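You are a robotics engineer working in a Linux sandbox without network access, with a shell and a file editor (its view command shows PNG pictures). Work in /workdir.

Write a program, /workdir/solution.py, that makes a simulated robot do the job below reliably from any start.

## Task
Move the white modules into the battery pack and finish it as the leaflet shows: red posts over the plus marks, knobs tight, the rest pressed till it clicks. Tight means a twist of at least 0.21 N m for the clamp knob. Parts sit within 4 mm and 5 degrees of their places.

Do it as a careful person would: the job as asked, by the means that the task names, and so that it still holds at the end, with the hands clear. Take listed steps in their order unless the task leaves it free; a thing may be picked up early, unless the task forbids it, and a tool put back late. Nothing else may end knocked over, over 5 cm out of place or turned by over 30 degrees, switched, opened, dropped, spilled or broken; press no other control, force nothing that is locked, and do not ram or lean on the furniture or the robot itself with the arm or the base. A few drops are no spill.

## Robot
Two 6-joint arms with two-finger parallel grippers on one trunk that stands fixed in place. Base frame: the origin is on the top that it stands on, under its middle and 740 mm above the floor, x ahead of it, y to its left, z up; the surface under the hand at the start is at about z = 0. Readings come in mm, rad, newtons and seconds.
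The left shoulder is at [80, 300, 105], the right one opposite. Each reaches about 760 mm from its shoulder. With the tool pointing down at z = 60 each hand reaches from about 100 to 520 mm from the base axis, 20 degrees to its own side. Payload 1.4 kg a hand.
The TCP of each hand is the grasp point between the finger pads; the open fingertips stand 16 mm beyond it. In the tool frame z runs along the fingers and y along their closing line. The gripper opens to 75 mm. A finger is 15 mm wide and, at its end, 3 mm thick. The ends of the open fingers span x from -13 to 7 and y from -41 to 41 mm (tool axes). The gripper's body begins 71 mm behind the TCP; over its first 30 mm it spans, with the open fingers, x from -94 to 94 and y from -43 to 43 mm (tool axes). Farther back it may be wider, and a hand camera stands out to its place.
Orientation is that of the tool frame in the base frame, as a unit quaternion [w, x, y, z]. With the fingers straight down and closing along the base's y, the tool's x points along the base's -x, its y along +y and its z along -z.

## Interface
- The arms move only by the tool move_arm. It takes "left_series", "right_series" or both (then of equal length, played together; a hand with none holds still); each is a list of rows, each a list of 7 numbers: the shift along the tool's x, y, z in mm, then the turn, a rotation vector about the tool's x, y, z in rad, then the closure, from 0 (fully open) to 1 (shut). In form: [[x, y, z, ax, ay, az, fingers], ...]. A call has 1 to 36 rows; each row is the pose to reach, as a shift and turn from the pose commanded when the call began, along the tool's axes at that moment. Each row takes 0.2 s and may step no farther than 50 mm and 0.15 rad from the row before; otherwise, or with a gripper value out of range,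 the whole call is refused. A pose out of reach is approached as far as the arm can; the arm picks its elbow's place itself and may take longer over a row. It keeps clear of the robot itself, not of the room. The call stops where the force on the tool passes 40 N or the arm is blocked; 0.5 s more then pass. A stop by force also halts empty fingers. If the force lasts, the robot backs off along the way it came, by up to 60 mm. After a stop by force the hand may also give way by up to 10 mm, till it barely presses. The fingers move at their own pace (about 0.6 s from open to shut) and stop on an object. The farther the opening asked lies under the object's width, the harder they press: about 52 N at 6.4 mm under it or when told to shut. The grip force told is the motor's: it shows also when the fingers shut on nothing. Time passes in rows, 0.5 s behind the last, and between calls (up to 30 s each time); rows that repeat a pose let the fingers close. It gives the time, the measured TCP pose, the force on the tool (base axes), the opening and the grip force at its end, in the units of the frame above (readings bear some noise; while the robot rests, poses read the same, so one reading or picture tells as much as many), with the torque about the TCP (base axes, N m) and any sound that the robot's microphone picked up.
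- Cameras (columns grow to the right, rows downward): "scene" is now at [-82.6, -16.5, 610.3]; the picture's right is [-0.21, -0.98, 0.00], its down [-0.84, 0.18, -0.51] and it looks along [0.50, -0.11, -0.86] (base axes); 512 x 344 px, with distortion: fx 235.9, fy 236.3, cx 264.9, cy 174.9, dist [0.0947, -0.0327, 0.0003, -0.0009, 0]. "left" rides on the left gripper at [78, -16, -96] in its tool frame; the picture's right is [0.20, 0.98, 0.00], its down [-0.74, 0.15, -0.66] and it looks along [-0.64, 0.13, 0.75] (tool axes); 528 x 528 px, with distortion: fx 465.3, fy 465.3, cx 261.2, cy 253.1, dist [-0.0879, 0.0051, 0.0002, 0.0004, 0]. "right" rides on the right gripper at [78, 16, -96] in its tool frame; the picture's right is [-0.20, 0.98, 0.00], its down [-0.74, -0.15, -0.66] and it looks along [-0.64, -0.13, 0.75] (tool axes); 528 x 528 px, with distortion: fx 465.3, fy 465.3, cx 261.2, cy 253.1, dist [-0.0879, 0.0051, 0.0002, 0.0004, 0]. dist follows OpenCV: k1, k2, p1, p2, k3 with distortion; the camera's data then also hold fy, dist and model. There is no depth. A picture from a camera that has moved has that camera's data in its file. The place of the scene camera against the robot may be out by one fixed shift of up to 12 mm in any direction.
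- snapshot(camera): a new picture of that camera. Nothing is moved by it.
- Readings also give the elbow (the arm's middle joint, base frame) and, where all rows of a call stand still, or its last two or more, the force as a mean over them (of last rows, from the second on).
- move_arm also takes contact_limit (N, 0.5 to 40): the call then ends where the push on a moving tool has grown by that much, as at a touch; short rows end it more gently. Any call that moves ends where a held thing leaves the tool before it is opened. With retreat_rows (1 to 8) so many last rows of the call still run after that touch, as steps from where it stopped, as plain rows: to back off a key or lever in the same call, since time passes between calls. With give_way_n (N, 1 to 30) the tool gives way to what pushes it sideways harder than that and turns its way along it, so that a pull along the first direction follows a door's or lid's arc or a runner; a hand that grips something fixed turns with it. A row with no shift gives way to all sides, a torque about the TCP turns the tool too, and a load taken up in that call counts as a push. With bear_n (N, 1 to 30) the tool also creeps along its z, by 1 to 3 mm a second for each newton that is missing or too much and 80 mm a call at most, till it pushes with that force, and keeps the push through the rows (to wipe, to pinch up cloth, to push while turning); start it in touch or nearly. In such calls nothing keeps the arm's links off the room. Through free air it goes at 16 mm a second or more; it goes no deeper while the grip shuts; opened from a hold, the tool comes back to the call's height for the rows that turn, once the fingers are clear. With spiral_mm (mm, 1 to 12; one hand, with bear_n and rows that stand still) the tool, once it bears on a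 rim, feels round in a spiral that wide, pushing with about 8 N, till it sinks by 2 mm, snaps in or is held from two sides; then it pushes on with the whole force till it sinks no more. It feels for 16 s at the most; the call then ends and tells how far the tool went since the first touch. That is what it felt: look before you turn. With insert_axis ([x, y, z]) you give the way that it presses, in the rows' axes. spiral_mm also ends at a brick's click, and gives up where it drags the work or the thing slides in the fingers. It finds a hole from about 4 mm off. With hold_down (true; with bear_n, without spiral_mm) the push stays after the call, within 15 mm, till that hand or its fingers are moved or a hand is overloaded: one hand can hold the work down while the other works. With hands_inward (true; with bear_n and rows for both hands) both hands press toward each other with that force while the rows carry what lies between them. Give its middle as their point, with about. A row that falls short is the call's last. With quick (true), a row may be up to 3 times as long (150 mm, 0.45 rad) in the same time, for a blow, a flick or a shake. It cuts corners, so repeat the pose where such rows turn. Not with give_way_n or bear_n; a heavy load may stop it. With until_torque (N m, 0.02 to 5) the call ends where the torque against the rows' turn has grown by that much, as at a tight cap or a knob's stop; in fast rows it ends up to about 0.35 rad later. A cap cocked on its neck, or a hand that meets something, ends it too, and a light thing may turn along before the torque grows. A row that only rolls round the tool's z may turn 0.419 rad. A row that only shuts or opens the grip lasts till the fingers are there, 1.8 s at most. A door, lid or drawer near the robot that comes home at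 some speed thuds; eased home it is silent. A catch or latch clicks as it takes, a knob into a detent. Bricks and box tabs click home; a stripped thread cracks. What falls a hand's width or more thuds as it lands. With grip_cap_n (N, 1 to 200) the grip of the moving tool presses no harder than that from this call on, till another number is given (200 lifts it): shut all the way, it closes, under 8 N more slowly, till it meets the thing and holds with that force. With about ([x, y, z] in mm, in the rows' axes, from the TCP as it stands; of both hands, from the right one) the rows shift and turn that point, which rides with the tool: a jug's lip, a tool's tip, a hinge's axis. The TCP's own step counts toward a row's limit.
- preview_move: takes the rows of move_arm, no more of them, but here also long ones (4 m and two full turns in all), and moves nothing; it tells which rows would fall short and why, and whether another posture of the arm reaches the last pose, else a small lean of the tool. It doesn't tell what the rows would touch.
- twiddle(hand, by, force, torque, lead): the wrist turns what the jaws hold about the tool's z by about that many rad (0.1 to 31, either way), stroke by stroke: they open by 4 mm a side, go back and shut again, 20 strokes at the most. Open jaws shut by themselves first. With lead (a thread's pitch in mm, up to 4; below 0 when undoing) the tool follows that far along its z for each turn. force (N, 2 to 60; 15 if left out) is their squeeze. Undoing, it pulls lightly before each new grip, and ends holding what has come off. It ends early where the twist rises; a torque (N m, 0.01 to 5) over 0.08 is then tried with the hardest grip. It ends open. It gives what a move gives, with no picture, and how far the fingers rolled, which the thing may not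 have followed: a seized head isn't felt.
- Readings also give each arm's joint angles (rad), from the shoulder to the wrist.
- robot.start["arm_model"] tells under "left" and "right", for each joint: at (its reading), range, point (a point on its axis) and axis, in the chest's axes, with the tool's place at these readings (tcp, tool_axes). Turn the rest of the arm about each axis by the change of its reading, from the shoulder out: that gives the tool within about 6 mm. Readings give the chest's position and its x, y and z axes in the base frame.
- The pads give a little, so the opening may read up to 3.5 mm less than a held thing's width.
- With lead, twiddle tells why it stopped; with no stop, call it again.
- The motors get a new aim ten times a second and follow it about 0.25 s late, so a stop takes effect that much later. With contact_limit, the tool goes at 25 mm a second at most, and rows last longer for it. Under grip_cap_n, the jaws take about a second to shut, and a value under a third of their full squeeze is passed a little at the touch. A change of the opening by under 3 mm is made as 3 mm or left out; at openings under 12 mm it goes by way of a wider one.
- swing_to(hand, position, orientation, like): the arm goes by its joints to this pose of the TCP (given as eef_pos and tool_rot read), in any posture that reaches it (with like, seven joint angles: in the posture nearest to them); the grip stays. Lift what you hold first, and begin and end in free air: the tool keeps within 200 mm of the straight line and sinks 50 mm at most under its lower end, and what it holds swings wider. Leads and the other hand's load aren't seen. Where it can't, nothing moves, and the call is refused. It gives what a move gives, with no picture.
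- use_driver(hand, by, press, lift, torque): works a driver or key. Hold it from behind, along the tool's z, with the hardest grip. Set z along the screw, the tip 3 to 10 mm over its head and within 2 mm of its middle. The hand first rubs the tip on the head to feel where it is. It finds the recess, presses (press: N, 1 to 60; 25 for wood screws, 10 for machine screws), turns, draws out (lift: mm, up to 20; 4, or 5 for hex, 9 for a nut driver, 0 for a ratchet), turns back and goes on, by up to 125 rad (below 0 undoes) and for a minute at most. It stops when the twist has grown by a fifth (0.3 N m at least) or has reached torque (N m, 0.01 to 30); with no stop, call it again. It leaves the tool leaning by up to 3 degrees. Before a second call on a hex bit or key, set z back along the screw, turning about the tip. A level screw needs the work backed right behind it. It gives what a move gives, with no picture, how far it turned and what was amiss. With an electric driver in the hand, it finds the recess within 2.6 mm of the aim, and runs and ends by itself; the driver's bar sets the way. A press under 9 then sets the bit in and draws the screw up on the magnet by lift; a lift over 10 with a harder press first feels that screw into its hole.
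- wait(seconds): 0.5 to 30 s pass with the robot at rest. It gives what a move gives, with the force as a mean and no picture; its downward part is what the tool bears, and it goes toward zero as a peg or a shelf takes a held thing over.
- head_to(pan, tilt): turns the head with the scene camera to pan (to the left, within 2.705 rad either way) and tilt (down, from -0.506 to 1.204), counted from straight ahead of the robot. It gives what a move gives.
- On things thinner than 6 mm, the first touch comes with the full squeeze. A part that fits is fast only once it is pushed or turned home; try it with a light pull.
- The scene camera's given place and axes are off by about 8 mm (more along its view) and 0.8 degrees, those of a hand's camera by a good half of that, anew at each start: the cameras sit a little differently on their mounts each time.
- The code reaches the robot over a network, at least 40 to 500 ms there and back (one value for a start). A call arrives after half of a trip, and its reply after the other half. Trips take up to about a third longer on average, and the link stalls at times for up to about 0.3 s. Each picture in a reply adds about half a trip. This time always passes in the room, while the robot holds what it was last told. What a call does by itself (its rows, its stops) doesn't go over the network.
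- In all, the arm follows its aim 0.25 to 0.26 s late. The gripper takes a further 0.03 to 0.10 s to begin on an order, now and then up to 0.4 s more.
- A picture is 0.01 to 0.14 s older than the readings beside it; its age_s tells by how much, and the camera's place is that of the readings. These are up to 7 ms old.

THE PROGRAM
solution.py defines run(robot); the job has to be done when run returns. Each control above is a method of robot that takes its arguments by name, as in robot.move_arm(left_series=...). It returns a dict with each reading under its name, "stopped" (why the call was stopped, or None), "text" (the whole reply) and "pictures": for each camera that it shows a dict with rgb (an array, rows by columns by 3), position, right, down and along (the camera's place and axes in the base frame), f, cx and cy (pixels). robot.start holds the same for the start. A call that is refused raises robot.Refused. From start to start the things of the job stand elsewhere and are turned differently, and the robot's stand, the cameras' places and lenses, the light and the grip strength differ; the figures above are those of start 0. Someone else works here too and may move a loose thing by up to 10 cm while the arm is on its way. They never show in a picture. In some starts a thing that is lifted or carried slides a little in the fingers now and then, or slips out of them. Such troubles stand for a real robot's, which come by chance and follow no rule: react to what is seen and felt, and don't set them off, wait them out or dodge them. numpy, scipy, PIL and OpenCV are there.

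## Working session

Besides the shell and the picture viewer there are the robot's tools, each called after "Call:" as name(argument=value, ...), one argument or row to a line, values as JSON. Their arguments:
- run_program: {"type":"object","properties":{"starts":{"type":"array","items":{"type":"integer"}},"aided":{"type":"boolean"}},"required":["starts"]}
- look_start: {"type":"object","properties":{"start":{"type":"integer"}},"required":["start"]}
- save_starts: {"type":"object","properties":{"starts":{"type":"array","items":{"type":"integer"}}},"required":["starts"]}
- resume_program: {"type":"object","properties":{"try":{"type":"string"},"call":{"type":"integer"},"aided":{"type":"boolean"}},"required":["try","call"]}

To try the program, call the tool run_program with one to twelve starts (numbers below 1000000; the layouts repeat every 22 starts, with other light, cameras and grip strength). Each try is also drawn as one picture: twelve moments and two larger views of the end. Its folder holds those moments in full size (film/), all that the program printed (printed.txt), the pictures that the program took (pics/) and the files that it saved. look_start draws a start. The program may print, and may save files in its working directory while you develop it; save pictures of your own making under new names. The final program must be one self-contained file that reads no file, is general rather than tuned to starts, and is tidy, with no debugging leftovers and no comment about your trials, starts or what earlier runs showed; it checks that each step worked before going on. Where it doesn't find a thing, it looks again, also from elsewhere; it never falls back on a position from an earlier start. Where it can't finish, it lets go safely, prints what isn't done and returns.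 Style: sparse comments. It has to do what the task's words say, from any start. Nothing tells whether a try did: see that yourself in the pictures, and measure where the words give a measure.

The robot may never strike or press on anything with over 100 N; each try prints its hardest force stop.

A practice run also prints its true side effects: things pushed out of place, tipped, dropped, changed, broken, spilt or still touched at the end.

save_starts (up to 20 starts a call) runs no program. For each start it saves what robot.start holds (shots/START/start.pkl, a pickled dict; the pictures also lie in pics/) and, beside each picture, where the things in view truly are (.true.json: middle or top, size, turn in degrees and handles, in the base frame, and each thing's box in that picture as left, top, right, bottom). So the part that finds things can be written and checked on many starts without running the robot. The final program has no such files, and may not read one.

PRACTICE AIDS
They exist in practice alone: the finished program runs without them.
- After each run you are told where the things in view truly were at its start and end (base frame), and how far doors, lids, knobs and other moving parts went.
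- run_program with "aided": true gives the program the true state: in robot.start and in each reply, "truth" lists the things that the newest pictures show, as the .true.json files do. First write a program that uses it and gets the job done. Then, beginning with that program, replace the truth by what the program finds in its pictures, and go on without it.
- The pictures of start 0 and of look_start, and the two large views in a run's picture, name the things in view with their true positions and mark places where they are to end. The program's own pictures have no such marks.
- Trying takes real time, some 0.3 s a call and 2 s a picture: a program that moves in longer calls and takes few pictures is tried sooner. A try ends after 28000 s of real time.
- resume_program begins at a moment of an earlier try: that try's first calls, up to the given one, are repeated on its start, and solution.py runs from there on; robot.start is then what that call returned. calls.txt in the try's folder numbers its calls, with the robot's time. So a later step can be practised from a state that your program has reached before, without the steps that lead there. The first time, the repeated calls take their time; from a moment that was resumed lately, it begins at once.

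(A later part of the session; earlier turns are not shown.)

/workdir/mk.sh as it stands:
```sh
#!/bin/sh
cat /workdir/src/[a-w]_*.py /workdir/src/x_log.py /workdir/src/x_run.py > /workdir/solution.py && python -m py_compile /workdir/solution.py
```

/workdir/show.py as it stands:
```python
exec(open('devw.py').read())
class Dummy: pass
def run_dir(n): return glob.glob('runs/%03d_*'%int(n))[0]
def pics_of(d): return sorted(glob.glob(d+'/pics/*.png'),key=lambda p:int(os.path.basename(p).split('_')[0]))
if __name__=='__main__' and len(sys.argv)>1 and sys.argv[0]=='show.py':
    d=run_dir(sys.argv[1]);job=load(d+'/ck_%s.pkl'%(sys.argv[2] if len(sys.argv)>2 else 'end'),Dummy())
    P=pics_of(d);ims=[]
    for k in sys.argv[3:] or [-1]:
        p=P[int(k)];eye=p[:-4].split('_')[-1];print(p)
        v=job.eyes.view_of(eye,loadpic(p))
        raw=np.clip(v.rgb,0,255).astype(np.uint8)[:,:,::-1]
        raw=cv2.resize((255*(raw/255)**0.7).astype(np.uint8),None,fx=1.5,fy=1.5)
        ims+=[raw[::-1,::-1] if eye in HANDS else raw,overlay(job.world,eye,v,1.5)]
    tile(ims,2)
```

```bash
cd /workdir && cat src/k_work.py src/z_final.py mkfinal.py src/x_run.py
```

```text
# The job: the leaflet's steps, in their order.

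NOTCH, KNOB_GAP, KNOB_TOOL = 7.2 * DEG, 48.0, 112.0
THREAD_TOP, PITCH, TIGHT = 82.3, 1.0, 0.4
CLICKING = (LINK, RED_CAP, BLACK_CAP, MONITOR, PLUG)


class Seat:
    """A part's place in the chassis; mouth is the height over it at which the part meets the rim of what takes it."""

    def __init__(self, kind, x, y, z, mouth, yaw=0.0):
        self.kind, self.local, self.mouth = kind, flat(x, y, yaw, z), mouth
        self.thing, self.meant, self.fast, self.turns = None, None, False, 0.0


def leaflet_steps():
    return [[Seat(MODULE, (k - 1.5) * BAY, 0, FLOOR, 18, k * math.pi) for k in range(4)],
            [Seat(SPACER, k * BAY, 0, FLOOR, 57) for k in range(-2, 3)],
            [Seat(FRAME, 0, 0, 68, 16)],
            [Seat(KNOB, s * STUD, 0, THREAD_TOP, 2) for s in BOTH],
            [Seat(LINK, k * BAY, POST if k else -POST, 70.5, 11.5) for k in range(-1, 2)],
            [Seat(RED_CAP, 1.5 * BAY, -POST, 70.3, 11.7)],
            [Seat(BLACK_CAP, -1.5 * BAY, -POST, 70.3, 11.7)],
            [Seat(MONITOR, -75, -94, 12, 9.2)],
            [Seat(PLUG, 75, -94, 12, 9.2)]]


class Job(Handler):
    def __init__(self, robot):
        super().__init__(robot)
        self.steps, self.promise = leaflet_steps(), None

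    def seat_pose(self, seat):
        T = self.chassis.T @ seat.local
        if seat.kind in (LINK, RED_CAP, BLACK_CAP):
            posts = np.array([apply(inv(T) @ module.T, (0, s * POST, 59.5)) for module in self.world.all(MODULE) for s in BOTH])
            posts = posts[np.linalg.norm(posts, axis=1) < 45]
            slope = (posts[-1, 1] - posts[0, 1]) / (posts[-1, 0] - posts[0, 0]) if len(posts) > 1 else 0.0
            T = T @ flat(*posts.mean(0)[:2], slope)
        return T

    def route(self, thing, seats):
        kind = thing.kind
        goals = [Stop(functools.partial(self.seat_pose, seat), turn, seat.mouth, self.chassis, seat)
                 for seat in seats for turn in turns_of(kind)]
        sockets = [Stop(lambda s=stand: s.T @ pose((44 if kind is PLUG else -44, 0, 6.7)), turn, 9.3, stand)
                   for stand in self.world.all(STAND) for turn in (0, math.pi) if kind in (MONITOR, PLUG)]
        return self.planner.route(thing, goals, sockets)

    def adopt(self, thing, route):
        """Takes a route as the plan; where it costs more than the last plan promised, that one is not to be made again."""
        planned_for, cost, tools = self.promise or (None, 0.0, [])
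        if planned_for is thing and route.cost > cost + 2:
            dbg('LETDOWN %.1f %.1f' % (cost, route.cost)) #dbg
            self.planner.failures += tools
        self.promise = (thing, route.cost, route.tools)
        return route

    def clicked(self, arm, most):
        """Presses harder step by step; gives whether a click was heard."""
        with contextlib.suppress(Trouble):
            for force in range(8, most + 1, 4):
                if arm.heard("snap", "click"):
                    break
                arm.follow([arm.joints_for(shifted(arm.tool, (0, 0, -2)))], push=force)
                dbg('press', force, arm.tool[:3, 3], arm.sounds) #dbg
        return arm.heard("snap", "click")

    def pushed_in(self, thing, stop):
        """Presses a part that has found its way in; the plug sticks so early that only pressing tells."""
        seat, arm, inside = stop.seat, self.arms[thing.hand], min(stop.mouth - 3, 8)
        if self.height_over(thing, stop) > (stop.mouth - 0.5 if seat.kind is PLUG else inside):
            return False
        if seat.kind in CLICKING:
            seat.fast = self.clicked(arm, 28)
        else:
            self.clicked(arm, 8)
            inside = 3.5 if seat.kind is FRAME else inside
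            seat.fast = self.height_over(thing, stop) < inside
            dbg('depth %.1f' % self.height_over(thing, stop)) #dbg
        if not seat.fast:
            arm.follow([arm.posture.q], push=3)
        return seat.fast or seat.kind in CLICKING and self.height_over(thing, stop) < inside

    def fit_in(self, thing, stop):
        seat, hand = stop.seat, thing.hand
        self.enter(thing, stop, functools.partial(self.start_thread if seat.kind is KNOB else self.pushed_in, thing, stop))
        seat.thing, seat.meant = thing, inv(self.chassis.T) @ stop.pose()
        self.let_go(thing, stop)
        self.check(seat, hand)

    def sits(self, seat):
        """Whether a part is in its place or, if it has yet to click, at least stuck in it."""
        off, slack = difference(inv(self.chassis.T) @ seat.thing.T, seat.meant), seat.kind in CLICKING and not seat.fast
        if np.linalg.norm(off[:3]) > 1.8 or np.linalg.norm(off[3:5]) > 2 * DEG: dbg('sits', mmdeg(off)) #dbg
        return np.linalg.norm(off[:3]) < 3.5 + 5 * slack and np.linalg.norm(off[3:5]) < (4 + 18 * slack) * DEG

    def check(self, seat, hand):
        """Looks whether a part sits in its place; a small one that shows in no picture is judged by how it went in."""
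        thing, seen = seat.thing, False
        for aside in (0, 0.6, -0.6):
            if aside:
                dbg('NOT SEEN SEATED') #dbg
                self.world.loosen(thing.at, spread(1.5, 2))
                hand = self.bring_camera(thing.T[:3, 3], 240, aside)
            if hand and self.sees(hand, thing, self.eyes.take(hand)):
                seen = True
                if self.sits(seat):
                    return
        if seen or not seat.fast or seat.kind in LARGE:
            if not seen:
                self.eyes.lose(thing)
            self.unseat(seat)

    @staticmethod
    def unseat(seat):
        seat.thing.loose = True
        seat.thing, seat.fast, seat.turns = None, False, 0.0
        raise Trouble(f"the {seat.kind.name} does not sit in its place")

    def press_home(self, seat):
        """Presses a part from above with the shut fingers till it clicks."""
        thing, heard, proud = seat.thing, False, []
        obstacles = self.planner.obstacles(without=thing)
        for x in {LINK: (0, -22, 22), MONITOR: (0, -18, 18)}.get(seat.kind, (0, 0)):
            top = (x, 0, thing.shape.high[2])
            tools = [pose(apply(thing.T, top), down(yaw, lean)) @ pose((0, 0, -16))
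                     for lean in (0, 0.2, -0.2, 0.45, -0.45, 0.7, -0.7) for yaw in np.arange(12) * math.pi / 6]
            options = [(min(self.planner.margin(hand, shifted(T, (0, 0, 20))), 0.3) + T[2, 2] ** 2 - 0.1 * (hand in self.parked), hand, T)
                       for hand in HANDS for T in tools if self.planner.margin(hand, T) > 0.08 and self.planner.room(hand, T, 0, obstacles) > 3]
            if heard or not options:
                continue
            _, hand, T = max(options, key=lambda option: option[0])
            arm = self.take_up(hand)
            arm.closure, arm.push_at = 1.0, np.array([-5 * np.sign(round(T[2, 0], 1)), 0, 16])
            self.travel(hand, shifted(T, (0, 0, 25)))
            self.sees(hand, thing, self.eyes.take(hand))
            T = shifted(T, apply(thing.T, top) - apply(T, arm.push_at))
            arm.settle(shifted(T, (0, 0, 8)), arm.push_at[None], 1.2)
            arm.sounds.clear()
            arm.move(T, 6, push=3)
            heard = self.clicked(arm, 32)
            arm.follow([arm.posture.q], push=3)
            proud.append(apply(arm.tool, arm.push_at)[2] - apply(self.chassis.T @ seat.meant, top)[2])
            dbg('proud', proud) #dbg
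            arm.relax()
            arm.move(shifted(arm.tool, (0, 0, 25)), 10, touching=True)
        if not heard and max(proud, default=9) > 2:
            self.unseat(seat)
        seat.fast = True
        self.world.define(thing, self.chassis.T @ seat.meant, SEATED, self.world.place(self.chassis))
        self.check(seat, next(hand for hand in HANDS if hand not in self.parked))

    def free_turns(self, hand, tool_at, way):
        """The angles to which the tool can go round a knob, as far as the arm's limits and the room allow."""
        obstacles = [(shape, at) for shape, at in self.planner.obstacles(hand) if shape in (LEAFLET.shape, TRUNK, *BERTHS)]
        turns = way * NOTCH * np.arange(41)
        for count, turn in enumerate(turns[1:], 1):
            if self.planner.margin(hand, tool_at(turn)) < 0.06 or self.planner.room(hand, tool_at(turn), KNOB_GAP, obstacles) < 8:
                break
        return turns[:count]

    def knob_hold(self, seat):
        """The hand for a knob, and its tool's pose by roll and rise: upright, or leaning as little as the reach demands."""
        def hold(hand, lean, roll, rise=0.0):
            pads = apply(self.chassis.T, (*seat.local[:2, 3], KNOB_TOOL - 8 + rise))
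            bearing = math.atan2(*(pads - arm_foot(hand))[1::-1])
            return pose(pads, rz(bearing) @ ry(-lean) @ down(roll)) @ pose((0, 0, -8))

        for lean in np.arange(0, 0.26, 0.01):
            ease = {hand: min(self.planner.margin(hand, hold(hand, lean, 0.0)), 0.25) for hand in HANDS}
            if max(ease.values()) > 0.068:
                hand = max(HANDS, key=lambda hand: (ease[hand] > 0.068, ease[hand] - 0.006 * (hand in self.parked)))
                dbg('knob hold', hand, lean, ease) #dbg
                return hand, functools.partial(hold, hand, lean)
        raise Missing("the knob is out of reach")

    def start_thread(self, thing, stop):
        """Turns a knob onto its stud and tries it with a light pull."""
        def tool_at(turn):
            return stop.pose() @ flat(0, 0, turn) @ inv(thing.T)

        arm, T = self.take_up(thing.hand), tool_at(0.0)
        arm.follow([arm.joints_for(tool_at(turn)) for turn in self.free_turns(arm.hand, tool_at, -1)], push=3, until_torque=0.35)
        turn, low = wrap(heading(arm.tool) - heading(T) + 2.5) - 2.5, arm.tool
        arm.follow([arm.joints_for(shifted(low, (0, 0, 5)))], push=-3)
        caught = arm.tool[2, 3] - low[2, 3] < 3.5 and arm.holds(thing.width)
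        dbg('thread', turn / DEG, 'rise', arm.tool[2, 3] - low[2, 3]) #dbg
        if caught:
            stop.turn, stop.seat.turns = stop.turn + turn, -turn / (2 * math.pi)
        else:
            arm.follow([arm.joints_for(shifted(low, (0, 0, 12)))], touching=True)
            arm.follow(rows_through(arm.hand, [arm.posture.q, arm.joints_for(shifted(T, (0, 0, low[2, 3] - T[2, 3] + 12)))]))
        return caught

    def wind(self, seat, until=99.0):
        """Screws a knob down, stroke by stroke, till it is tight or has made that many turns."""
        knob, world, width = seat.thing, self.world, KNOB.grasps[0].width
        hand, hold = self.knob_hold(seat)
        arm = self.take_up(hand)
        start, end = (self.free_turns(hand, hold, way)[-1] for way in (1, -1))
        stroke = start - end
        if stroke < 4 * NOTCH:
            raise Missing("there is no room to turn the knob")

        def rows(turns):
            return [arm.joints_for(hold(start - turn)) for turn in turns]

        def turned():
            return wrap(heading(hold(start)) - heading(arm.tool) - 2.5) + 2.5

        arm.closure = 1 - KNOB_GAP / FULL_GAP
        self.travel(hand, hold(start - NOTCH, 25))
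        self.eyes.look(hand)
        arm.move(hold(start), 10)
        for _ in range(40):
            arm.settle(hold(start), FINGERTIPS, 1.8, 3)
            arm.grip(0)
            if not arm.holds(width):
                raise Trouble("the knob was missed")
            end, twist = min(stroke, 2 * math.pi * (until - seat.turns)), 0.0
            if arm.follow(rows(np.arange(NOTCH, end + NOTCH / 2, NOTCH)), touching=True, until_torque=TIGHT - 0.02):
                for q in rows(np.arange(turned() + 0.06, stroke, 0.06)[:8]):
                    if twist < TIGHT and arm.holds(width):
                        arm.follow([q], touching=True)
                        twist = (STIFFNESS[5] * (q - arm.posture.q)[5] + arm.torque[2]) / 2
                        dbg('twist %.2f %.2f' % (twist, arm.torque[2])) #dbg
            seat.turns += turned() / (2 * math.pi)
            seat.fast = twist >= TIGHT and arm.holds(width)
            dbg('stroke %.0f turns %.2f' % (turned() / DEG, seat.turns), mmdeg(difference(arm.tool, hold(start - turned()))), '%.2f' % arm.torque[2], arm.posture.gap) #dbg
            arm.grip(KNOB_GAP)
            if seat.fast or seat.turns > until - 0.05:
                break
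            arm.follow(rows(np.append(np.arange(turned() - NOTCH, 0, -NOTCH), 0)))
        else:
            raise Trouble("the knob does not get tight")
        T = self.chassis.T @ flat(*seat.local[:2, 3], 0, max(THREAD_TOP - PITCH * seat.turns, 75.5))
        world.define(knob, pose(T[:3, 3], rz(heading(arm.tool) + math.pi / 2 - 18 * DEG)), spread((0.4, 0.4, 1), (0.3, 0.3, 10)), world.place(self.chassis))
        world.loosen(world.all(FRAME)[0].at, spread((0.5, 0.5, 0.5), (0.3, 0.3, 0)))
        arm.move(shifted(arm.tool, (0, 0, 30)), 10)
        fitted = self.eyes.look(hand)
        dbg('wound', knob in fitted, mmdeg(difference(inv(self.chassis.T) @ knob.T, np.eye(4)))) #dbg

    def clamp(self, seats):
        """Runs one knob down close to the frame before the other is tightened, so that the frame stays level."""
        near = THREAD_TOP - 76.8
        seats = sorted((seat for seat in seats if not seat.fast), key=lambda seat: self.nearer_hand(seat.thing.T[:3, 3]) in self.parked)
        if len(seats) == 2 and max(seat.turns for seat in seats) * PITCH < near - 0.1:
            self.wind(seats[0], near / PITCH)
        else:
            self.wind(min(seats, key=lambda seat: seat.turns))

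    def advance(self, seats):
        """Does the next thing that a step needs."""
        free, thing = [seat for seat in seats if not seat.thing], self.held
        unfinished = [seat for seat in seats if seat.thing and not seat.fast]
        if thing:
            route = self.route(thing, free)
            if route is None:
                self.set_down(thing)
                raise Missing(f"no way was found for the {thing}")
            (self.fit_in if route.stop.seat else self.put)(thing, self.adopt(thing, route).stop)
        elif unfinished and seats[0].kind is not KNOB:
            self.press_home(unfinished[0])
        elif not free:
            self.clamp(seats)
        else:
            self.fetch(free)

    def fetch(self, seats):
        kind = seats[0].kind
        self.search([kind] + [FULL_RACK] * (kind is SPACER), patient=not any(thing.loose for thing in self.world.all(kind)))
        loose = [thing for thing in self.world.all(kind) if thing.loose]
        routes = [(route, thing) for thing in loose for route in [self.route(thing, seats)] if route]
        if routes:
            route, thing = min(routes, key=lambda option: (not option[1].dropped, option[0].cost))
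            dbg('costs', [round(r[0], 1) for r, t in routes]) #dbg
            return self.pick(thing, self.adopt(thing, route).hand, route.grasp)
        for thing in loose:
            drag = self.planner.drag(thing)
            if drag:
                return self.draw_nearer(thing, *drag)
        for thing in loose:
            self.world.shake([thing], 5)
            if thing not in self.look_at(thing.T[:3, 3], 260):
                self.eyes.lose(thing)
        raise Missing(f"no {kind.name} was found within reach")

    def set_down(self, thing):
        route = self.planner.search(thing, self.planner.table_stops(thing), [])
        if route:
            self.put(thing, route.stop)

    def persist(self, action, done, patience):
        """Repeats an action till all is done, recovering from mishaps while the patience lasts."""
        for _ in range(6 * patience):
            if done() or patience <= 0:
                break
            checkpoint(self) #dbg
            self.attempt = None
            try:
                action()
            except (Trouble, self.robot.Refused, ValueError, LookupError) as trouble:
                print("Mishap:", trouble)
                if not isinstance(trouble, Trouble): dbg(traceback.format_exc()) #dbg
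                dbg('TROUBLE', trouble) #dbg
                if CFG.get('halt'): raise #dbg
                patience -= {Missing: 3, Slip: 0.5}.get(type(trouble), 1)
                if self.attempt and not isinstance(trouble, Slip):
                    self.planner.failures.append(self.attempt)
                if self.held:
                    self.held.setbacks += 1
                self.promise = None
                self.recover()
        return done()

    def work(self):
        going = self.persist(self.survey, lambda: self.surveyed, 6)
        for seats in self.steps:
            going = going and self.persist(lambda: self.advance(seats), lambda: all(seat.fast for seat in seats), 10 + 2 * len(seats))

    def finish(self):
        for action in (self.recover, lambda: self.held and self.set_down(self.held), *(functools.partial(self.park, hand) for hand in HANDS)):
            with contextlib.suppress(Trouble, self.robot.Refused):
                action()
        left = [seat.kind.name for seats in self.steps for seat in seats if not seat.fast]
        print("Not done: " + ", ".join(left) if left else "The pack is finished.")


def run(robot):
    job = Job(robot)
    try:
        job.work()
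    except Exception as error:
        print("Stopped:", error)
    job.finish()
import glob,re,py_compile
text=''.join(open(f).read() for f in sorted(glob.glob('/workdir/src/[a-w]_*.py'))+['/workdir/src/z_final.py'])
lines=[l for l in text.split('\n') if not l.rstrip().endswith('#dbg')]
out='\n'.join(lines)
open('/workdir/final.py','w').write(out)
py_compile.compile('/workdir/final.py',doraise=True)
print(len(lines),'lines; leftovers:',[l for l in lines if re.search(r'dbg|CFG|LAGS|SPENT|last_merit|open\(|pickle',l)])
def run(robot):
    robot=LOG[0]=Log(robot);t0=time.time()
    try:
        if robot.start['t']>0:
            job=load('/workdir/runs/%s/ck_%d.pkl'%tuple(CFG['from']),robot);robot.base=CFG['from'][1]
            fresh=Job(robot)
            for k,v in vars(fresh).items(): job.__dict__.setdefault(k,v)
            for h in HANDS:
                for k,v in vars(fresh.arms[h]).items(): job.arms[h].__dict__.setdefault(k,v)
            for a,b in zip(sum(job.steps,[]),sum(fresh.steps,[])): a.__dict__.update({k:v for k,v in vars(b).items() if k not in ('thing','fast','turns','meant')});a.__dict__.setdefault('turns',0);a.__dict__.setdefault('fast',a.thing is not None)
            job.eyes.__dict__.setdefault('last_seen',{})
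            for t in job.world.things: t.__dict__.setdefault('setbacks',0)
        else: job=Job(robot)
        if CFG.get('exp'): exec(open('/workdir/'+CFG['exp']).read(),dict(globals(),job=job,robot=robot))
        else: job.work();job.finish()
    except Enough: pass
    except Exception: dbg(''.join(l for l in traceback.format_exc().splitlines(True) if l.startswith('  File') or not l.startswith(' '))); print(traceback.format_exc().splitlines()[-1])
    print(robot.n,'calls %.0fs'%(time.time()-t0),{k:int(v) for k,v in SPENT.items()})
    dump(job,'ck_end.pkl')
    robot.save()
```

```bash
cd /workdir && export OMP_NUM_THREADS=1 OPENBLAS_NUM_THREADS=1 && ./mk.sh && cat sim.py && (time (python sim.py 0 v > s0.txt 2>&1 & python sim.py 1 v > s1.txt 2>&1; wait)); grep -c . s0.txt s1.txt; grep -E "NONE|LOST|LOOP|Error" s0.txt s1.txt; cat t97.py t98.py
```

```text
import sys
ARGS=sys.argv[1:];sys.argv=['x']
exec(open('show.py').read())
def first_ck(d): return min((p for p in glob.glob(d+'/ck_*.pkl') if "end" not in p and not p.endswith("ck_0.pkl")),key=lambda p:int(p.split('_')[-1][:-4]))
HOOK=lambda *a:None
def simulate(job,verbose=False):
    W=job.world;out=[]
    for h in HANDS: W.arms[h].q=PARKED*(SIDE[h],1,1,1,1,1)
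    job.steps=leaflet_steps()
    for seats in job.steps:
        kind=seats[0].kind;line=[]
        while True:
            free=[s for s in seats if not s.thing]
            loose=[t for t in W.all(kind) if t.loose]
            if not free or not loose: break
            routes=[(job.route(t,free),t) for t in loose];ok=[(r,t) for r,t in routes if r]
            if not ok and len(line)<8 and (dr:=job.planner.drag(loose[0])):
                line.append('drag%d/%d'%(angle_between(dr[1].T,dr[1].entry)/DEG,np.linalg.norm(dr[2])));loose[0].T=shifted(loose[0].T,dr[2]);continue
            if not ok:
                for _,t in routes:
                    HOOK(job,t,free)
                    line.append('NONE(%d,%d,%d)'%(*t.T[:2,3],yaw_of(t.T)/DEG));s=free.pop();s.thing=t;t.T=job.seat_pose(s);t.loose=False
                break
            r,t=min(ok,key=lambda o:o[0][0]);txt='%.0f'%r[0]
            for leg in range(6):
                if r is None: txt+='LOST';r=(0,0,0,Stop(lambda:job.seat_pose(free[0]),seat=free[0]))
                else: txt+=('' if r[2] in kind.grasps else '*')+r[1][0].upper()+('%d'%(math.acos(-(t.T@r[2].T)[2,2])/DEG) if verbose else '')
                t.T=r[3].pose()
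                if r[3].seat: r[3].seat.thing=t;t.loose=False;break
                txt+='s' if r[3].base else '(%d,%d)'%tuple(t.T[:2,3]) if verbose else 'u' if r[3].cost else 't'
                r=job.route(t,free)
            else: txt+='LOOP';free[0].thing=t;t.T=job.seat_pose(free[0]);t.loose=False
            line.append(txt)
        out.append(kind.name.split()[-1][:4]+' '+' '.join(line))
    return ' | '.join(out)
DIRS=['runs/039_start110', 'runs/036_start89', 'runs/035_start68', 'runs/034_start47', 'runs/037_start26', 'runs/036_start93', 'runs/036_start94', 'runs/034_start51', 'runs/037_start30', 'runs/034_start53', 'runs/037_start10', 'runs/026_start33', 'runs/026_start34', 'runs/036_start101', 'runs/035_start80', 'runs/036_start103', 'runs/039_start104', 'runs/039_start105', 'runs/039_start106', 'runs/026_start41', 'runs/039_start108', 'runs/039_start109']
if __name__=='__main__' and ARGS:
    part=ARGS[0]
    for k,d in enumerate(DIRS):
        if (part in '01' and k%2==int(part)) or d.split('start')[-1] in ARGS and len(part)>0 and part not in '01':
            job=load(first_ck(d),Dummy());t0=time.time()
            print(d.split('start')[-1],'missing',[k.name for k in job.eyes.missing()],simulate(job,'v' in ARGS),'%.0fs'%(time.time()-t0),flush=True)
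s0.txt:11
s1.txt:11
import sys;B=sys.argv[1:];sys.argv=['x']
exec(open('rp.py').read())
for run,ck in zip(B[::2],B[1::2]):
    job=load('runs/%s/ck_%s.pkl'%(run,ck),None);P=job.planner;t=job.held;_,cost,tools=job.promise
    print(run,ck,t,cost)
    g=min(t.kind.grasps,key=lambda g:np.abs(difference(g.T,inv(t.T))*(1,1,1,50,50,50)).sum());print(' off',mmdeg(difference(t.T@g.T,np.eye(4))))
    for h,T in tools:
        for name,U in (('plan',T),('held',T@inv(g.T)@inv(t.T))):
            q,m=job.world.rough_joints(h,U);obs=P.obstacles(without=t)
            print('  ',name,h,U[:3,3],'lean %.1f'%(math.acos(-U[2,2])/DEG),'low casing %.1f fingers %.1f'%(apply(U,CASING.hull)[:,2].min()-3,apply(U,fingers_shape(40).hull)[:,2].min()),'margin %.3f'%m,'berth %.1f'%berth(h,q[None],g.width+10)[0],'room %.1f'%P.opening(h,U,g.width,obs)[1])
import sys;B=sys.argv[1:];sys.argv=['x']
exec(open('rp.py').read())
for run,ck in zip(B[::2],B[1::2]):
    job=load('runs/%s/ck_%s.pkl'%(run,ck),None);P=job.planner;t=job.held
    seats=[s for st in job.steps for s in st if s.kind is t.kind]
    old=cheapest;N=[]
    def cheapest(p,q,g):
        r=old(p,q,g);N.append((p.copy(),q.copy(),g,r));return r
    r=job.route(t,seats);cheapest=old
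    print(run,r.cost,len(N),t.setbacks,[(round(n[3][0],1),n[3][1]) for n in N[:6]])
    for n in (N[1],N[-1]):
        p,q,g,_=n;k=p[0].argmin();print(q[1:6,k],p[1:6].min(1))
    print(job.world.all(STAND)[0].T[:3,3],P.failures)
real	2m12.070s
user	4m11.661s
sys	0m5.064s
```

```bash
cd /workdir && cat s0.txt s1.txt | cut -c1-260
```

```text
110 missing [] modu 0R0 0L10 1L9 7L49(110,-100)R0 | spac 0R10 0R10 0R20 0R20 1R20 | fram 1R15 | knob 1R0 4R0(140,80)L0 | link 1R0 1R19 9*R30(200,100)R0 | cap 0R12 | cap 0R11 | moni 8L30(110,-100)R0 | plug 9L42(110,40)R9 8s
68 missing [] modu 0L0 0L0 3L9(250,0)L0 3L50 | spac 1L29 2L40 2L40 3R10(250,0)L9 4R20(250,0)L9 | fram 1L16 | knob 1L0 4R0(200,0)L0 | link 0L0 1L9 4R0(140,0)L0 | cap 2R35 | cap 3R0(150,0)L11 | moni 8L41(300,0)L0 | plug 12L1(326,0)R45(160,0)L0 15s
26 missing [] modu 0L0 0L20 2L9 4L20(390,0)R9 | spac 0R9 0R10 0R20 1R20 1R30 | fram 1R31 | knob 1R0 4R12(80,90)L0 | link 0R0 0R0 1R9 | cap 1R11 | cap 0R11 | moni 11L6(400,115)L42sL0 | plug 6L47sL10 10s
94 missing [] modu 0L0 0L0 1L20 4L20(80,120)L0 | spac 1R20 1R30 1L30 2R40 3R10(110,-50)L9 | fram 1L15 | knob 1R0 2L0 | link 1R10 1R20 3R30 | cap 0L0 | cap 0L0 | moni 8L41(350,400)L0 | plug 12L2(373,377)L38sL9 9s
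30 missing ['clamp knob'] modu 0L10 0L20 1L30 4L10(110,110)R0 | spac 0R10 0R10 0R20 1R20 2R30 | fram 1R15 | knob 0R0 | link 0R0 1R19 5R30(250,-300)R9 | cap 0R0 | cap 0R11 | moni 11L6(410,195)L42sL0 | plug 6L47sL10 13s
10 missing [] modu 0L0 0L0 0L10 3L10(120,-80)R0 | spac 0R10 0R10 0R10 1R20 1R30 | fram 1R31 | knob 1R0 5R24(130,70)L0 | link 0R0 1R9 1R10 | cap 1R23 | cap 0R11 | moni 6L42sL16 | plug 12L27(400,386)L44sL10 8s
34 missing [] modu 0R0 0R19 3L0(170,10)R0 4L10(170,10)R0 | spac 0R10 0R10 0R20 1R19 1R29 | fram 1R15 | knob 1R0 1R0 | link 0R0 1R0 1R9 | cap 0R0 | cap 1R36 | moni 15L22(251,22)L36(160,0)R0 | plug 13L1(160,-26)L45(160,0)R0 24s
80 missing [] modu 0L0 0L0 0L10 drag0/119 5L30(170,150)L0 | spac 0L20 1L20 2L30 3R10(170,80)L9 4L40 | fram 1L16 | knob 3R0(170,80)L0 4R0(170,80)L0 | link 0L0 0L0 3L19 | cap 0L0 | cap 4R35(150,0)L0 | moni 22*L36(168,-72)L36sL15 | plug 7L46(80,120)L0 11s
104 missing [] modu 0L0 0L10 0L10 drag0/119 8*L29(140,-100)L9 | spac 1R20 2L40 2R40 2L40 3R10(150,-100)L9 | fram 1L16 | knob 3R0(160,-70)L0 4R12 | link 0L0 2R29 3R0(140,0)L0 | cap 0R11 | cap 3R0(150,0)L0 | moni 8L47(370,420)L0 | plug 9L45(370,420)L0 7s
106 missing [] modu 0L9 2L40 3L0(130,-50)R0 3L0(130,-50)R0 | spac 0R9 0R20 0R20 0R20 1R30 | fram 1R15 | knob 1R0 4R0(110,-100)L0 | link 1R0 1R0 2R30 | cap 1R35 | cap 1R24 | moni 11R0(222,-378)R36sL8 | plug 12L2(342,126)L45(130,40)R0 18s
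108 missing ['cooling spacer', 'black cap'] modu 0L0 0L10 0L10 1L20 | spac 1R20 1R20 1R30 3R40 | fram 1L23 | knob 1R0 4R0(160,-10)L0 | link 1L9 1R19 4R0(150,0)L9 | cap 0R11 | cap  | moni 6L42sL0 | plug 12L9(343,357)L44sL10 8s
89 missing [] modu 0R9 0R20 3L0(150,0)R0 5L29(210,120)R9 | spac 0R19 0R20 1R20 1R30 1R30 | fram 2R15 | knob 1R0 5R12 | link 1R9 1R9 1R20 | cap 0R11 | cap 0R12 | moni 11*L42(150,40)R0 | plug 16*L12(150,66)R45(270,-430)R0 11s
47 missing [] modu 0L0 0L9 3L0(130,90)L0 3L0(130,90)R0 | spac 0R9 1R20 1R30 3R10(130,90)L9 3R10(130,90)L9 | fram 1L16 | knob 0L0 4R24(140,30)R0 | link 1R9 1R20 4R19(120,-70)L9 | cap 1R24 | cap 1R35 | moni 15*L40(200,365)L36sL0 | plug 8L45sL0 7s
93 missing [] modu 0L0 0L9 0L0 3L0 | spac 0R10 0R10 0R20 1R20 2R40 | fram 1L16 | knob 0R0 4R0(100,-40)L0 | link 1R9 2R0 4R30(370,90)L9 | cap 2R35 | cap 1R23 | moni 6L36sL0 | plug 11L0(360,203)L45sL10 8s
51 missing ['module'] modu 0L0 0L0 4L29(110,120)L0 | spac 1R20 1R30 2R40 3R10(110,120)L9 3R10(110,120)L9 | fram 1L16 | knob 0R0 1L0 | link 1R9 1R19 1L0 | cap 3R11(110,-90)L0 | cap 1R11 | moni 14L0(88,-87)R36(120,-30)L0 | plug 9L45(450,350)L0 11s
53 missing [] modu 0L0 0L10 3L10 3L9(140,100)R9 | spac 1R20 1R30 2R40 3R10(140,100)L9 3R10(140,100)L9 | fram 1L16 | knob 0L0 1R0 | link 1R20 1R20 4L20 | cap 0R11 | cap 2R36 | moni 16*L30(490,265)L36sL0 | plug 11L1(200,313)L38sL0 10s
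33 missing ['busbar link'] modu 0L0 1L20 3L10 11*L50(160,60)L9 | spac 1R20 2R40 2R40 2L40 3R0(160,60)L9 | fram 1L16 | knob 1L0 8R36(220,-110)R0 | link 1L0 1L0 | cap 1R24 | cap 0L0 | moni 11L1(492,368)L36sL0 | plug 9L45(270,420)L0 10s
101 missing [] modu 0L0 0L10 4L19(80,550)L0 4L0(80,550)L9 | spac 1R30 2L30 2L40 2R40 2L40 | fram 1L16 | knob 1L0 9R35(250,-110)R11 | link 0L0 1L0 2R30 | cap 0L11 | cap 1L24 | moni 9L40(100,-110)L0 | plug 13L22(172,-46)R45(150,-60)L0 10s
103 missing [] modu 0L0 0L0 0L10 5L40(130,510)L0 | spac 1L30 2L40 3R10(200,0)L9 3R10(200,0)L9 3R10(200,0)L9 | fram 1L16 | knob 3R0(200,0)L0 4R24(200,0)L0 | link 0L0 1L0 1L10 | cap 1R35 | cap 0L0 | moni 12L0(251,-7)L36sL8 | plug 17*L41(146,22)R45(160,0)L0 14s
105 missing [] modu 0L0 0L9 0L0 4L10(120,110)R0 | spac 0R10 0R20 1R30 3R40 3R10(120,110)L9 | fram 2L32 | knob 0R0 4R0(130,80)L0 | link 1L10 2R30 2L30 | cap 0R12 | cap 1R23 | moni 12L22(210,404)L42sL0 | plug 11L1(490,193)L45sL10 11s
41 missing [] modu 0L0 0L0 0L0 11*L30(80,510)L0 | spac 0L20 1L20 1L30 4R0(260,-10)L19 4R0(260,-10)L9 | fram 1L15 | knob 2L0 4R0(120,0)L0 | link 1L0 4R0(140,-20)L0 9*L20(140,-20)L0 | cap 1R23 | cap 0L11 | moni 22L1(128,-27)R36(120,-100)L15 | plug 18*L21(97,-113
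109 missing ['module'] modu 0L0 0L10 0L0 | spac 2L40 2L40 2L40 3R10(160,-40)L9 3R20(160,-40)L9 | fram 1L16 | knob 0L0 3L0 | link 1L9 1L20 3R0(140,0)L0 | cap 0L0 | cap 3R0(150,0)L0 | moni 12L1(251,2)L36sL7 | plug 31*L31(252,3)R45(160,0)L0 17s
```

Call:
run_program(
  starts=[121,122,123,124,125,126],
)

```text
start 121: the program ran to its end; ended at 2029 s after 833 calls; force stops 0; side effects: none; picture: runs/048_start121/film.png
truly, at the start (base frame, mm): pack chassis middle [331.0, 147.0, 42.0], turned -92.0 degrees; pack module middle [173.0, 340.0, 36.0], turned -8.0 degrees; pack module middle [391.0, 443.0, 36.0], turned 123.0 degrees; pack module middle [510.0, 430.0, 36.0], turned 4.0 degrees; pack module middle [653.0, 496.0, 36.0], turned 64.0 degrees; cooling spacer middle [433.0, -137.0, 47.0], turned -126.0 degrees; cooling spacer middle [407.0, -173.0, 47.0], turned -126.0 degrees; cooling spacer middle [381.0, -208.0, 47.0], turned -126.0 degrees; cooling spacer middle [355.0, -244.0, 47.0], turned -126.0 degrees; cooling spacer middle [329.0, -279.0, 47.0], turned -126.0 degrees; clamp frame middle [504.0, 150.0, 18.0], turned -86.0 degrees; clamp knob middle [221.0, -122.0, 15.0], turned -87.0 degrees; clamp knob middle [662.0, -171.0, 15.0], turned -4.0 degrees; busbar link middle [123.0, -15.0, 9.0], turned -32.0 degrees; busbar link middle [142.0, 171.0, 9.0], turned -130.0 degrees; busbar link middle [189.0, -321.0, 9.0], turned -149.0 degrees
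truly, at the end (base frame, mm): pack chassis middle [331.0, 147.0, 42.0], turned -92.0 degrees; pack module middle [351.0, 47.0, 46.0], turned 88.0 degrees; pack module middle [355.0, 179.0, 46.0], turned 88.0 degrees; pack module middle [358.0, 245.0, 46.0], turned -92.0 degrees; pack module middle [354.0, 113.0, 46.0], turned -92.0 degrees; cooling spacer middle [352.0, 79.0, 51.0], turned -92.0 degrees; cooling spacer middle [360.0, 278.0, 51.0], turned -93.0 degrees; cooling spacer middle [350.0, 14.0, 51.0], turned -92.0 degrees; cooling spacer middle [356.0, 146.0, 51.0], turned -92.0 degrees; cooling spacer middle [357.0, 212.0, 51.0], turned 87.0 degrees; clamp frame middle [354.0, 147.0, 72.0], turned -92.0 degrees; clamp knob middle [361.0, 306.0, 91.0], turned 168.0 degrees; clamp knob middle [349.0, -14.0, 91.0], turned 46.0 degrees; busbar link middle [312.0, 148.0, 80.0], turned -91.0 degrees; busbar link middle [400.0, 210.0, 80.0], turned -92.0 degrees; busbar link middle [395.0, 79.0, 80.0], turned -93.0 degrees
Mishap: the cooling spacer does not sit in its place
The pack is finished.
833 calls 1859s {'move_arm': 1467, 'head_to': 14, 'snapshot': 195, 'swing_to': 3}

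start 122: the program ran to its end; ended at 2097 s after 833 calls; force stops 0; side effects: none; picture: runs/048_start122/film.png
truly, at the start (base frame, mm): pack chassis middle [332.0, -266.0, 42.0], turned -88.0 degrees; pack module middle [286.0, 42.0, 36.0], turned -135.0 degrees; pack module middle [437.0, -9.0, 36.0], turned -96.0 degrees; pack module middle [331.0, 280.0, 36.0], turned -66.0 degrees; pack module middle [64.0, -125.0, 36.0], turned 2.0 degrees; cooling spacer middle [435.0, -496.0, 47.0], turned -97.0 degrees; cooling spacer middle [430.0, -540.0, 47.0], turned -97.0 degrees; cooling spacer middle [425.0, -583.0, 47.0], turned -97.0 degrees; cooling spacer middle [420.0, -627.0, 47.0], turned -97.0 degrees; cooling spacer middle [415.0, -671.0, 47.0], turned -97.0 degrees; clamp frame middle [500.0, -240.0, 18.0], turned -89.0 degrees; clamp knob middle [255.0, -617.0, 15.0], turned -14.0 degrees; clamp knob middle [193.0, -394.0, 15.0], turned 27.0 degrees; busbar link middle [276.0, -673.0, 9.0], turned 174.0 degrees; busbar link middle [281.0, -523.0, 9.0], turned 33.0 degrees; busbar link middle [74.0, -598.0, 9.0], turned -86.0 degrees
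truly, at the end (base frame, mm): pack chassis middle [332.0, -266.0, 42.0], turned -88.0 degrees; pack module middle [352.0, -166.0, 46.0], turned -88.0 degrees; pack module middle [358.0, -298.0, 46.0], turned -88.0 degrees; pack module middle [355.0, -232.0, 46.0], turned 92.0 degrees; pack module middle [361.0, -364.0, 46.0], turned 92.0 degrees; cooling spacer middle [359.0, -331.0, 51.0], turned -87.0 degrees; cooling spacer middle [356.0, -264.0, 51.0], turned -87.0 degrees; cooling spacer middle [362.0, -396.0, 51.0], turned -87.0 degrees; cooling spacer middle [350.0, -133.0, 51.0], turned -87.0 degrees; cooling spacer middle [354.0, -199.0, 51.0], turned -87.0 degrees; clamp frame middle [356.0, -265.0, 72.0], turned -88.0 degrees; clamp knob middle [363.0, -425.0, 91.0], turned -116.0 degrees; clamp knob middle [349.0, -105.0, 91.0], turned -136.0 degrees; busbar link middle [313.0, -267.0, 80.0], turned 92.0 degrees; busbar link middle [402.0, -329.0, 80.0], turned -87.0 degrees; busbar link middle [396.0, -197.0, 80.0], turned -87.0 degrees
Mishap: the service plug is not where it was
Mishap: the service plug is not where it was
The pack is finished.
833 calls 1962s {'move_arm': 1522, 'head_to': 15, 'snapshot': 197, 'swing_to': 7}

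start 123: the program ran to its end; ended at 591 s after 242 calls; force stops 0; side effects: pk spacer0 is still touched; picture: runs/048_start123/film.png
truly, at the start (base frame, mm): pack chassis middle [321.0, 150.0, 42.0], turned -90.0 degrees; pack module middle [143.0, 411.0, 36.0], turned 12.0 degrees; pack module middle [272.0, 696.0, 36.0], turned -77.0 degrees; pack module middle [361.0, 396.0, 36.0], turned -87.0 degrees; pack module middle [503.0, 450.0, 36.0], turned -82.0 degrees; cooling spacer middle [429.0, -102.0, 47.0], turned -119.0 degrees; cooling spacer middle [408.0, -141.0, 47.0], turned -119.0 degrees; cooling spacer middle [387.0, -179.0, 47.0], turned -119.0 degrees; cooling spacer middle [365.0, -218.0, 47.0], turned -119.0 degrees; cooling spacer middle [344.0, -257.0, 47.0], turned -119.0 degrees; clamp frame middle [479.0, 145.0, 18.0], turned -88.0 degrees; clamp knob middle [583.0, -140.0, 15.0], turned -64.0 degrees; clamp knob middle [255.0, -93.0, 15.0], turned -79.0 degrees; busbar link middle [333.0, -390.0, 9.0], turned -122.0 degrees; busbar link middle [112.0, -72.0, 9.0], turned -9.0 degrees; busbar link middle [120.0, 153.0, 9.0], turned -19.0 degrees
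truly, at the end (base frame, mm): pack chassis middle [321.0, 150.0, 42.0], turned -90.0 degrees; pack module middle [345.0, 51.0, 46.0], turned 90.0 degrees; pack module middle [344.0, 117.0, 46.0], turned -90.0 degrees; pack module middle [345.0, 249.0, 46.0], turned -90.0 degrees; pack module middle [345.0, 183.0, 46.0], turned 90.0 degrees; cooling spacer middle [120.0, 614.0, 344.0], turned -14.0 degrees; cooling spacer middle [408.0, -141.0, 47.0], turned -119.0 degrees; cooling spacer middle [387.0, -179.0, 47.0], turned -119.0 degrees; cooling spacer middle [365.0, -218.0, 47.0], turned -119.0 degrees; cooling spacer middle [346.0, 19.0, 51.0], turned -89.0 degrees; clamp frame middle [479.0, 145.0, 18.0], turned -88.0 degrees; clamp knob middle [583.0, -140.0, 15.0], turned -64.0 degrees; clamp knob middle [255.0, -93.0, 15.0], turned -79.0 degrees; busbar link middle [333.0, -390.0, 9.0], turned -122.0 degrees; busbar link middle [112.0, -72.0, 9.0], turned -9.0 degrees; busbar link middle [120.0, 153.0, 9.0], turned -19.0 degrees
Mishap: the cooling spacer has shifted in the fingers
Mishap: no way was found for the cooling spacer
Mishap: no way was found for the cooling spacer
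Mishap: no way was found for the cooling spacer
Mishap: no way was found for the cooling spacer
Mishap: no way was found for the cooling spacer
Mishap: no way was found for the cooling spacer
Mishap: no way was found for the cooling spacer
Not done: cooling spacer, cooling spacer, cooling spacer, cooling spacer, clamp frame, clamp knob, clamp knob, busbar link, busbar link, busbar link, red cap, black cap, cell monitor, service plug
242 calls 545s {'move_arm': 366, 'head_to': 14, 'snapshot': 81}

start 124: the program ran to its end; ended at 1991 s after 842 calls; force stops 0; side effects: none; picture: runs/048_start124/film.png
truly, at the start (base frame, mm): pack chassis middle [334.0, 279.0, 42.0], turned -88.0 degrees; pack module middle [154.0, 597.0, 36.0], turned -27.0 degrees; pack module middle [295.0, 586.0, 36.0], turned 81.0 degrees; pack module middle [429.0, 506.0, 36.0], turned -87.0 degrees; pack module middle [639.0, 540.0, 36.0], turned -1.0 degrees; cooling spacer middle [395.0, -2.0, 47.0], turned -90.0 degrees; cooling spacer middle [395.0, -46.0, 47.0], turned -90.0 degrees; cooling spacer middle [395.0, -90.0, 47.0], turned -90.0 degrees; cooling spacer middle [396.0, -134.0, 47.0], turned -90.0 degrees; cooling spacer middle [396.0, -178.0, 47.0], turned -90.0 degrees; clamp frame middle [498.0, 269.0, 18.0], turned -85.0 degrees; clamp knob middle [222.0, -172.0, 15.0], turned 58.0 degrees; clamp knob middle [383.0, -279.0, 15.0], turned 75.0 degrees; busbar link middle [290.0, -46.0, 9.0], turned -121.0 degrees; busbar link middle [72.0, 83.0, 9.0], turned -109.0 degrees; busbar link middle [162.0, -58.0, 9.0], turned 69.0 degrees
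truly, at the end (base frame, mm): pack chassis middle [334.0, 279.0, 42.0], turned -88.0 degrees; pack module middle [355.0, 379.0, 46.0], turned -88.0 degrees; pack module middle [363.0, 181.0, 46.0], turned 92.0 degrees; pack module middle [360.0, 246.0, 46.0], turned -88.0 degrees; pack module middle [358.0, 312.0, 46.0], turned 92.0 degrees; cooling spacer middle [361.0, 213.0, 51.0], turned -88.0 degrees; cooling spacer middle [357.0, 345.0, 51.0], turned -88.0 degrees; cooling spacer middle [359.0, 279.0, 51.0], turned 92.0 degrees; cooling spacer middle [363.0, 147.0, 51.0], turned -88.0 degrees; clamp frame middle [359.0, 281.0, 72.0], turned -88.0 degrees; clamp knob middle [364.0, 120.0, 91.0], turned 6.0 degrees; busbar link middle [404.0, 215.0, 80.0], turned 93.0 degrees; busbar link middle [399.0, 347.0, 80.0], turned 92.0 degrees; busbar link middle [315.0, 278.0, 80.0], turned -88.0 degrees; terminal cap middle [319.0, 179.0, 82.0], turned 79.0 degrees; cell monitor middle [262.0, 351.0, 37.0], turned -88.0 degrees
Mishap: stopped in row 6 (left hand): the held thing left the tool
The pack is finished.
842 calls 1889s {'move_arm': 1479, 'head_to': 13, 'snapshot': 189, 'swing_to': 4}

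start 125: the program ran to its end; ended at 2195 s after 860 calls; force stops 0; side effects: none; picture: runs/048_start125/film.png
truly, at the start (base frame, mm): pack chassis middle [295.0, 252.0, 42.0], turned -95.0 degrees; pack module middle [217.0, 576.0, 36.0], turned 92.0 degrees; pack module middle [330.0, 768.0, 36.0], turned 99.0 degrees; pack module middle [254.0, 490.0, 36.0], turned -104.0 degrees; pack module middle [370.0, 600.0, 36.0], turned 96.0 degrees; cooling spacer middle [438.0, -23.0, 47.0], turned -83.0 degrees; cooling spacer middle [443.0, -67.0, 47.0], turned -83.0 degrees; cooling spacer middle [448.0, -110.0, 47.0], turned -83.0 degrees; cooling spacer middle [453.0, -154.0, 47.0], turned -83.0 degrees; cooling spacer middle [459.0, -198.0, 47.0], turned -83.0 degrees; clamp frame middle [513.0, 251.0, 18.0], turned -91.0 degrees; clamp knob middle [418.0, -286.0, 15.0], turned -98.0 degrees; clamp knob middle [537.0, -83.0, 15.0], turned -69.0 degrees; busbar link middle [277.0, -116.0, 9.0], turned -91.0 degrees; busbar link middle [111.0, -127.0, 9.0], turned -152.0 degrees; busbar link middle [109.0, -33.0, 9.0], turned 95.0 degrees
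truly, at the end (base frame, mm): pack chassis middle [295.0, 252.0, 42.0], turned -95.0 degrees; pack module middle [310.0, 152.0, 46.0], turned 85.0 degrees; pack module middle [316.0, 218.0, 46.0], turned -95.0 degrees; pack module middle [329.0, 349.0, 46.0], turned -95.0 degrees; pack module middle [322.0, 283.0, 46.0], turned 85.0 degrees; cooling spacer middle [326.0, 315.0, 51.0], turned -95.0 degrees; cooling spacer middle [306.0, 119.0, 51.0], turned 84.0 degrees; cooling spacer middle [319.0, 250.0, 51.0], turned 85.0 degrees; cooling spacer middle [312.0, 184.0, 51.0], turned 84.0 degrees; clamp frame middle [319.0, 250.0, 72.0], turned -96.0 degrees; clamp knob middle [304.0, 91.0, 91.0], turned -108.0 degrees; busbar link middle [276.0, 254.0, 80.0], turned -95.0 degrees; busbar link middle [368.0, 312.0, 80.0], turned 84.0 degrees; busbar link middle [355.0, 180.0, 80.0], turned -95.0 degrees; terminal cap middle [267.0, 155.0, 82.0], turned -128.0 degrees; cell monitor middle [232.0, 333.0, 37.0], turned -95.0 degrees
Mishap: the busbar link is not where it was
The pack is finished.
860 calls 2024s {'move_arm': 1598, 'head_to': 16, 'snapshot': 214, 'swing_to': 3}

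start 126: the program ran to its end; ended at 2140 s after 851 calls; force stops 0; side effects: none; picture: runs/048_start126/film.png
truly, at the start (base frame, mm): pack chassis middle [329.0, 146.0, 42.0], turned -89.0 degrees; pack module middle [223.0, 446.0, 36.0], turned 88.0 degrees; pack module middle [610.0, 609.0, 36.0], turned -158.0 degrees; pack module middle [467.0, 399.0, 36.0], turned -89.0 degrees; pack module middle [471.0, 500.0, 36.0], turned -87.0 degrees; cooling spacer middle [445.0, -76.0, 47.0], turned -98.0 degrees; cooling spacer middle [439.0, -120.0, 47.0], turned -98.0 degrees; cooling spacer middle [432.0, -164.0, 47.0], turned -98.0 degrees; cooling spacer middle [426.0, -207.0, 47.0], turned -98.0 degrees; cooling spacer middle [420.0, -251.0, 47.0], turned -98.0 degrees; clamp frame middle [509.0, 146.0, 18.0], turned -90.0 degrees; clamp knob middle [272.0, -193.0, 15.0], turned -120.0 degrees; clamp knob middle [495.0, -388.0, 15.0], turned 14.0 degrees; busbar link middle [303.0, -99.0, 9.0], turned -113.0 degrees; busbar link middle [262.0, -387.0, 9.0], turned -177.0 degrees; busbar link middle [104.0, 40.0, 9.0], turned 154.0 degrees
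truly, at the end (base frame, mm): pack chassis middle [329.0, 146.0, 42.0], turned -89.0 degrees; pack module middle [355.0, 47.0, 46.0], turned 91.0 degrees; pack module middle [352.0, 179.0, 46.0], turned 91.0 degrees; pack module middle [351.0, 245.0, 46.0], turned -89.0 degrees; pack module middle [353.0, 113.0, 46.0], turned -89.0 degrees; cooling spacer middle [355.0, 13.0, 51.0], turned -89.0 degrees; cooling spacer middle [350.0, 278.0, 51.0], turned -89.0 degrees; cooling spacer middle [352.0, 212.0, 51.0], turned 91.0 degrees; cooling spacer middle [355.0, 81.0, 51.0], turned -88.0 degrees; cooling spacer middle [352.0, 146.0, 51.0], turned 91.0 degrees; clamp frame middle [351.0, 146.0, 72.0], turned -89.0 degrees; clamp knob middle [350.0, 306.0, 91.0], turned -127.0 degrees; clamp knob middle [356.0, -14.0, 91.0], turned -134.0 degrees; busbar link middle [397.0, 81.0, 80.0], turned -89.0 degrees; busbar link middle [394.0, 213.0, 80.0], turned -89.0 degrees; busbar link middle [310.0, 145.0, 80.0], turned 90.0 degrees
Mishap: the module is not where it was
The pack is finished.
851 calls 1892s {'move_arm': 1495, 'head_to': 14, 'snapshot': 196, 'swing_to': 4}
```

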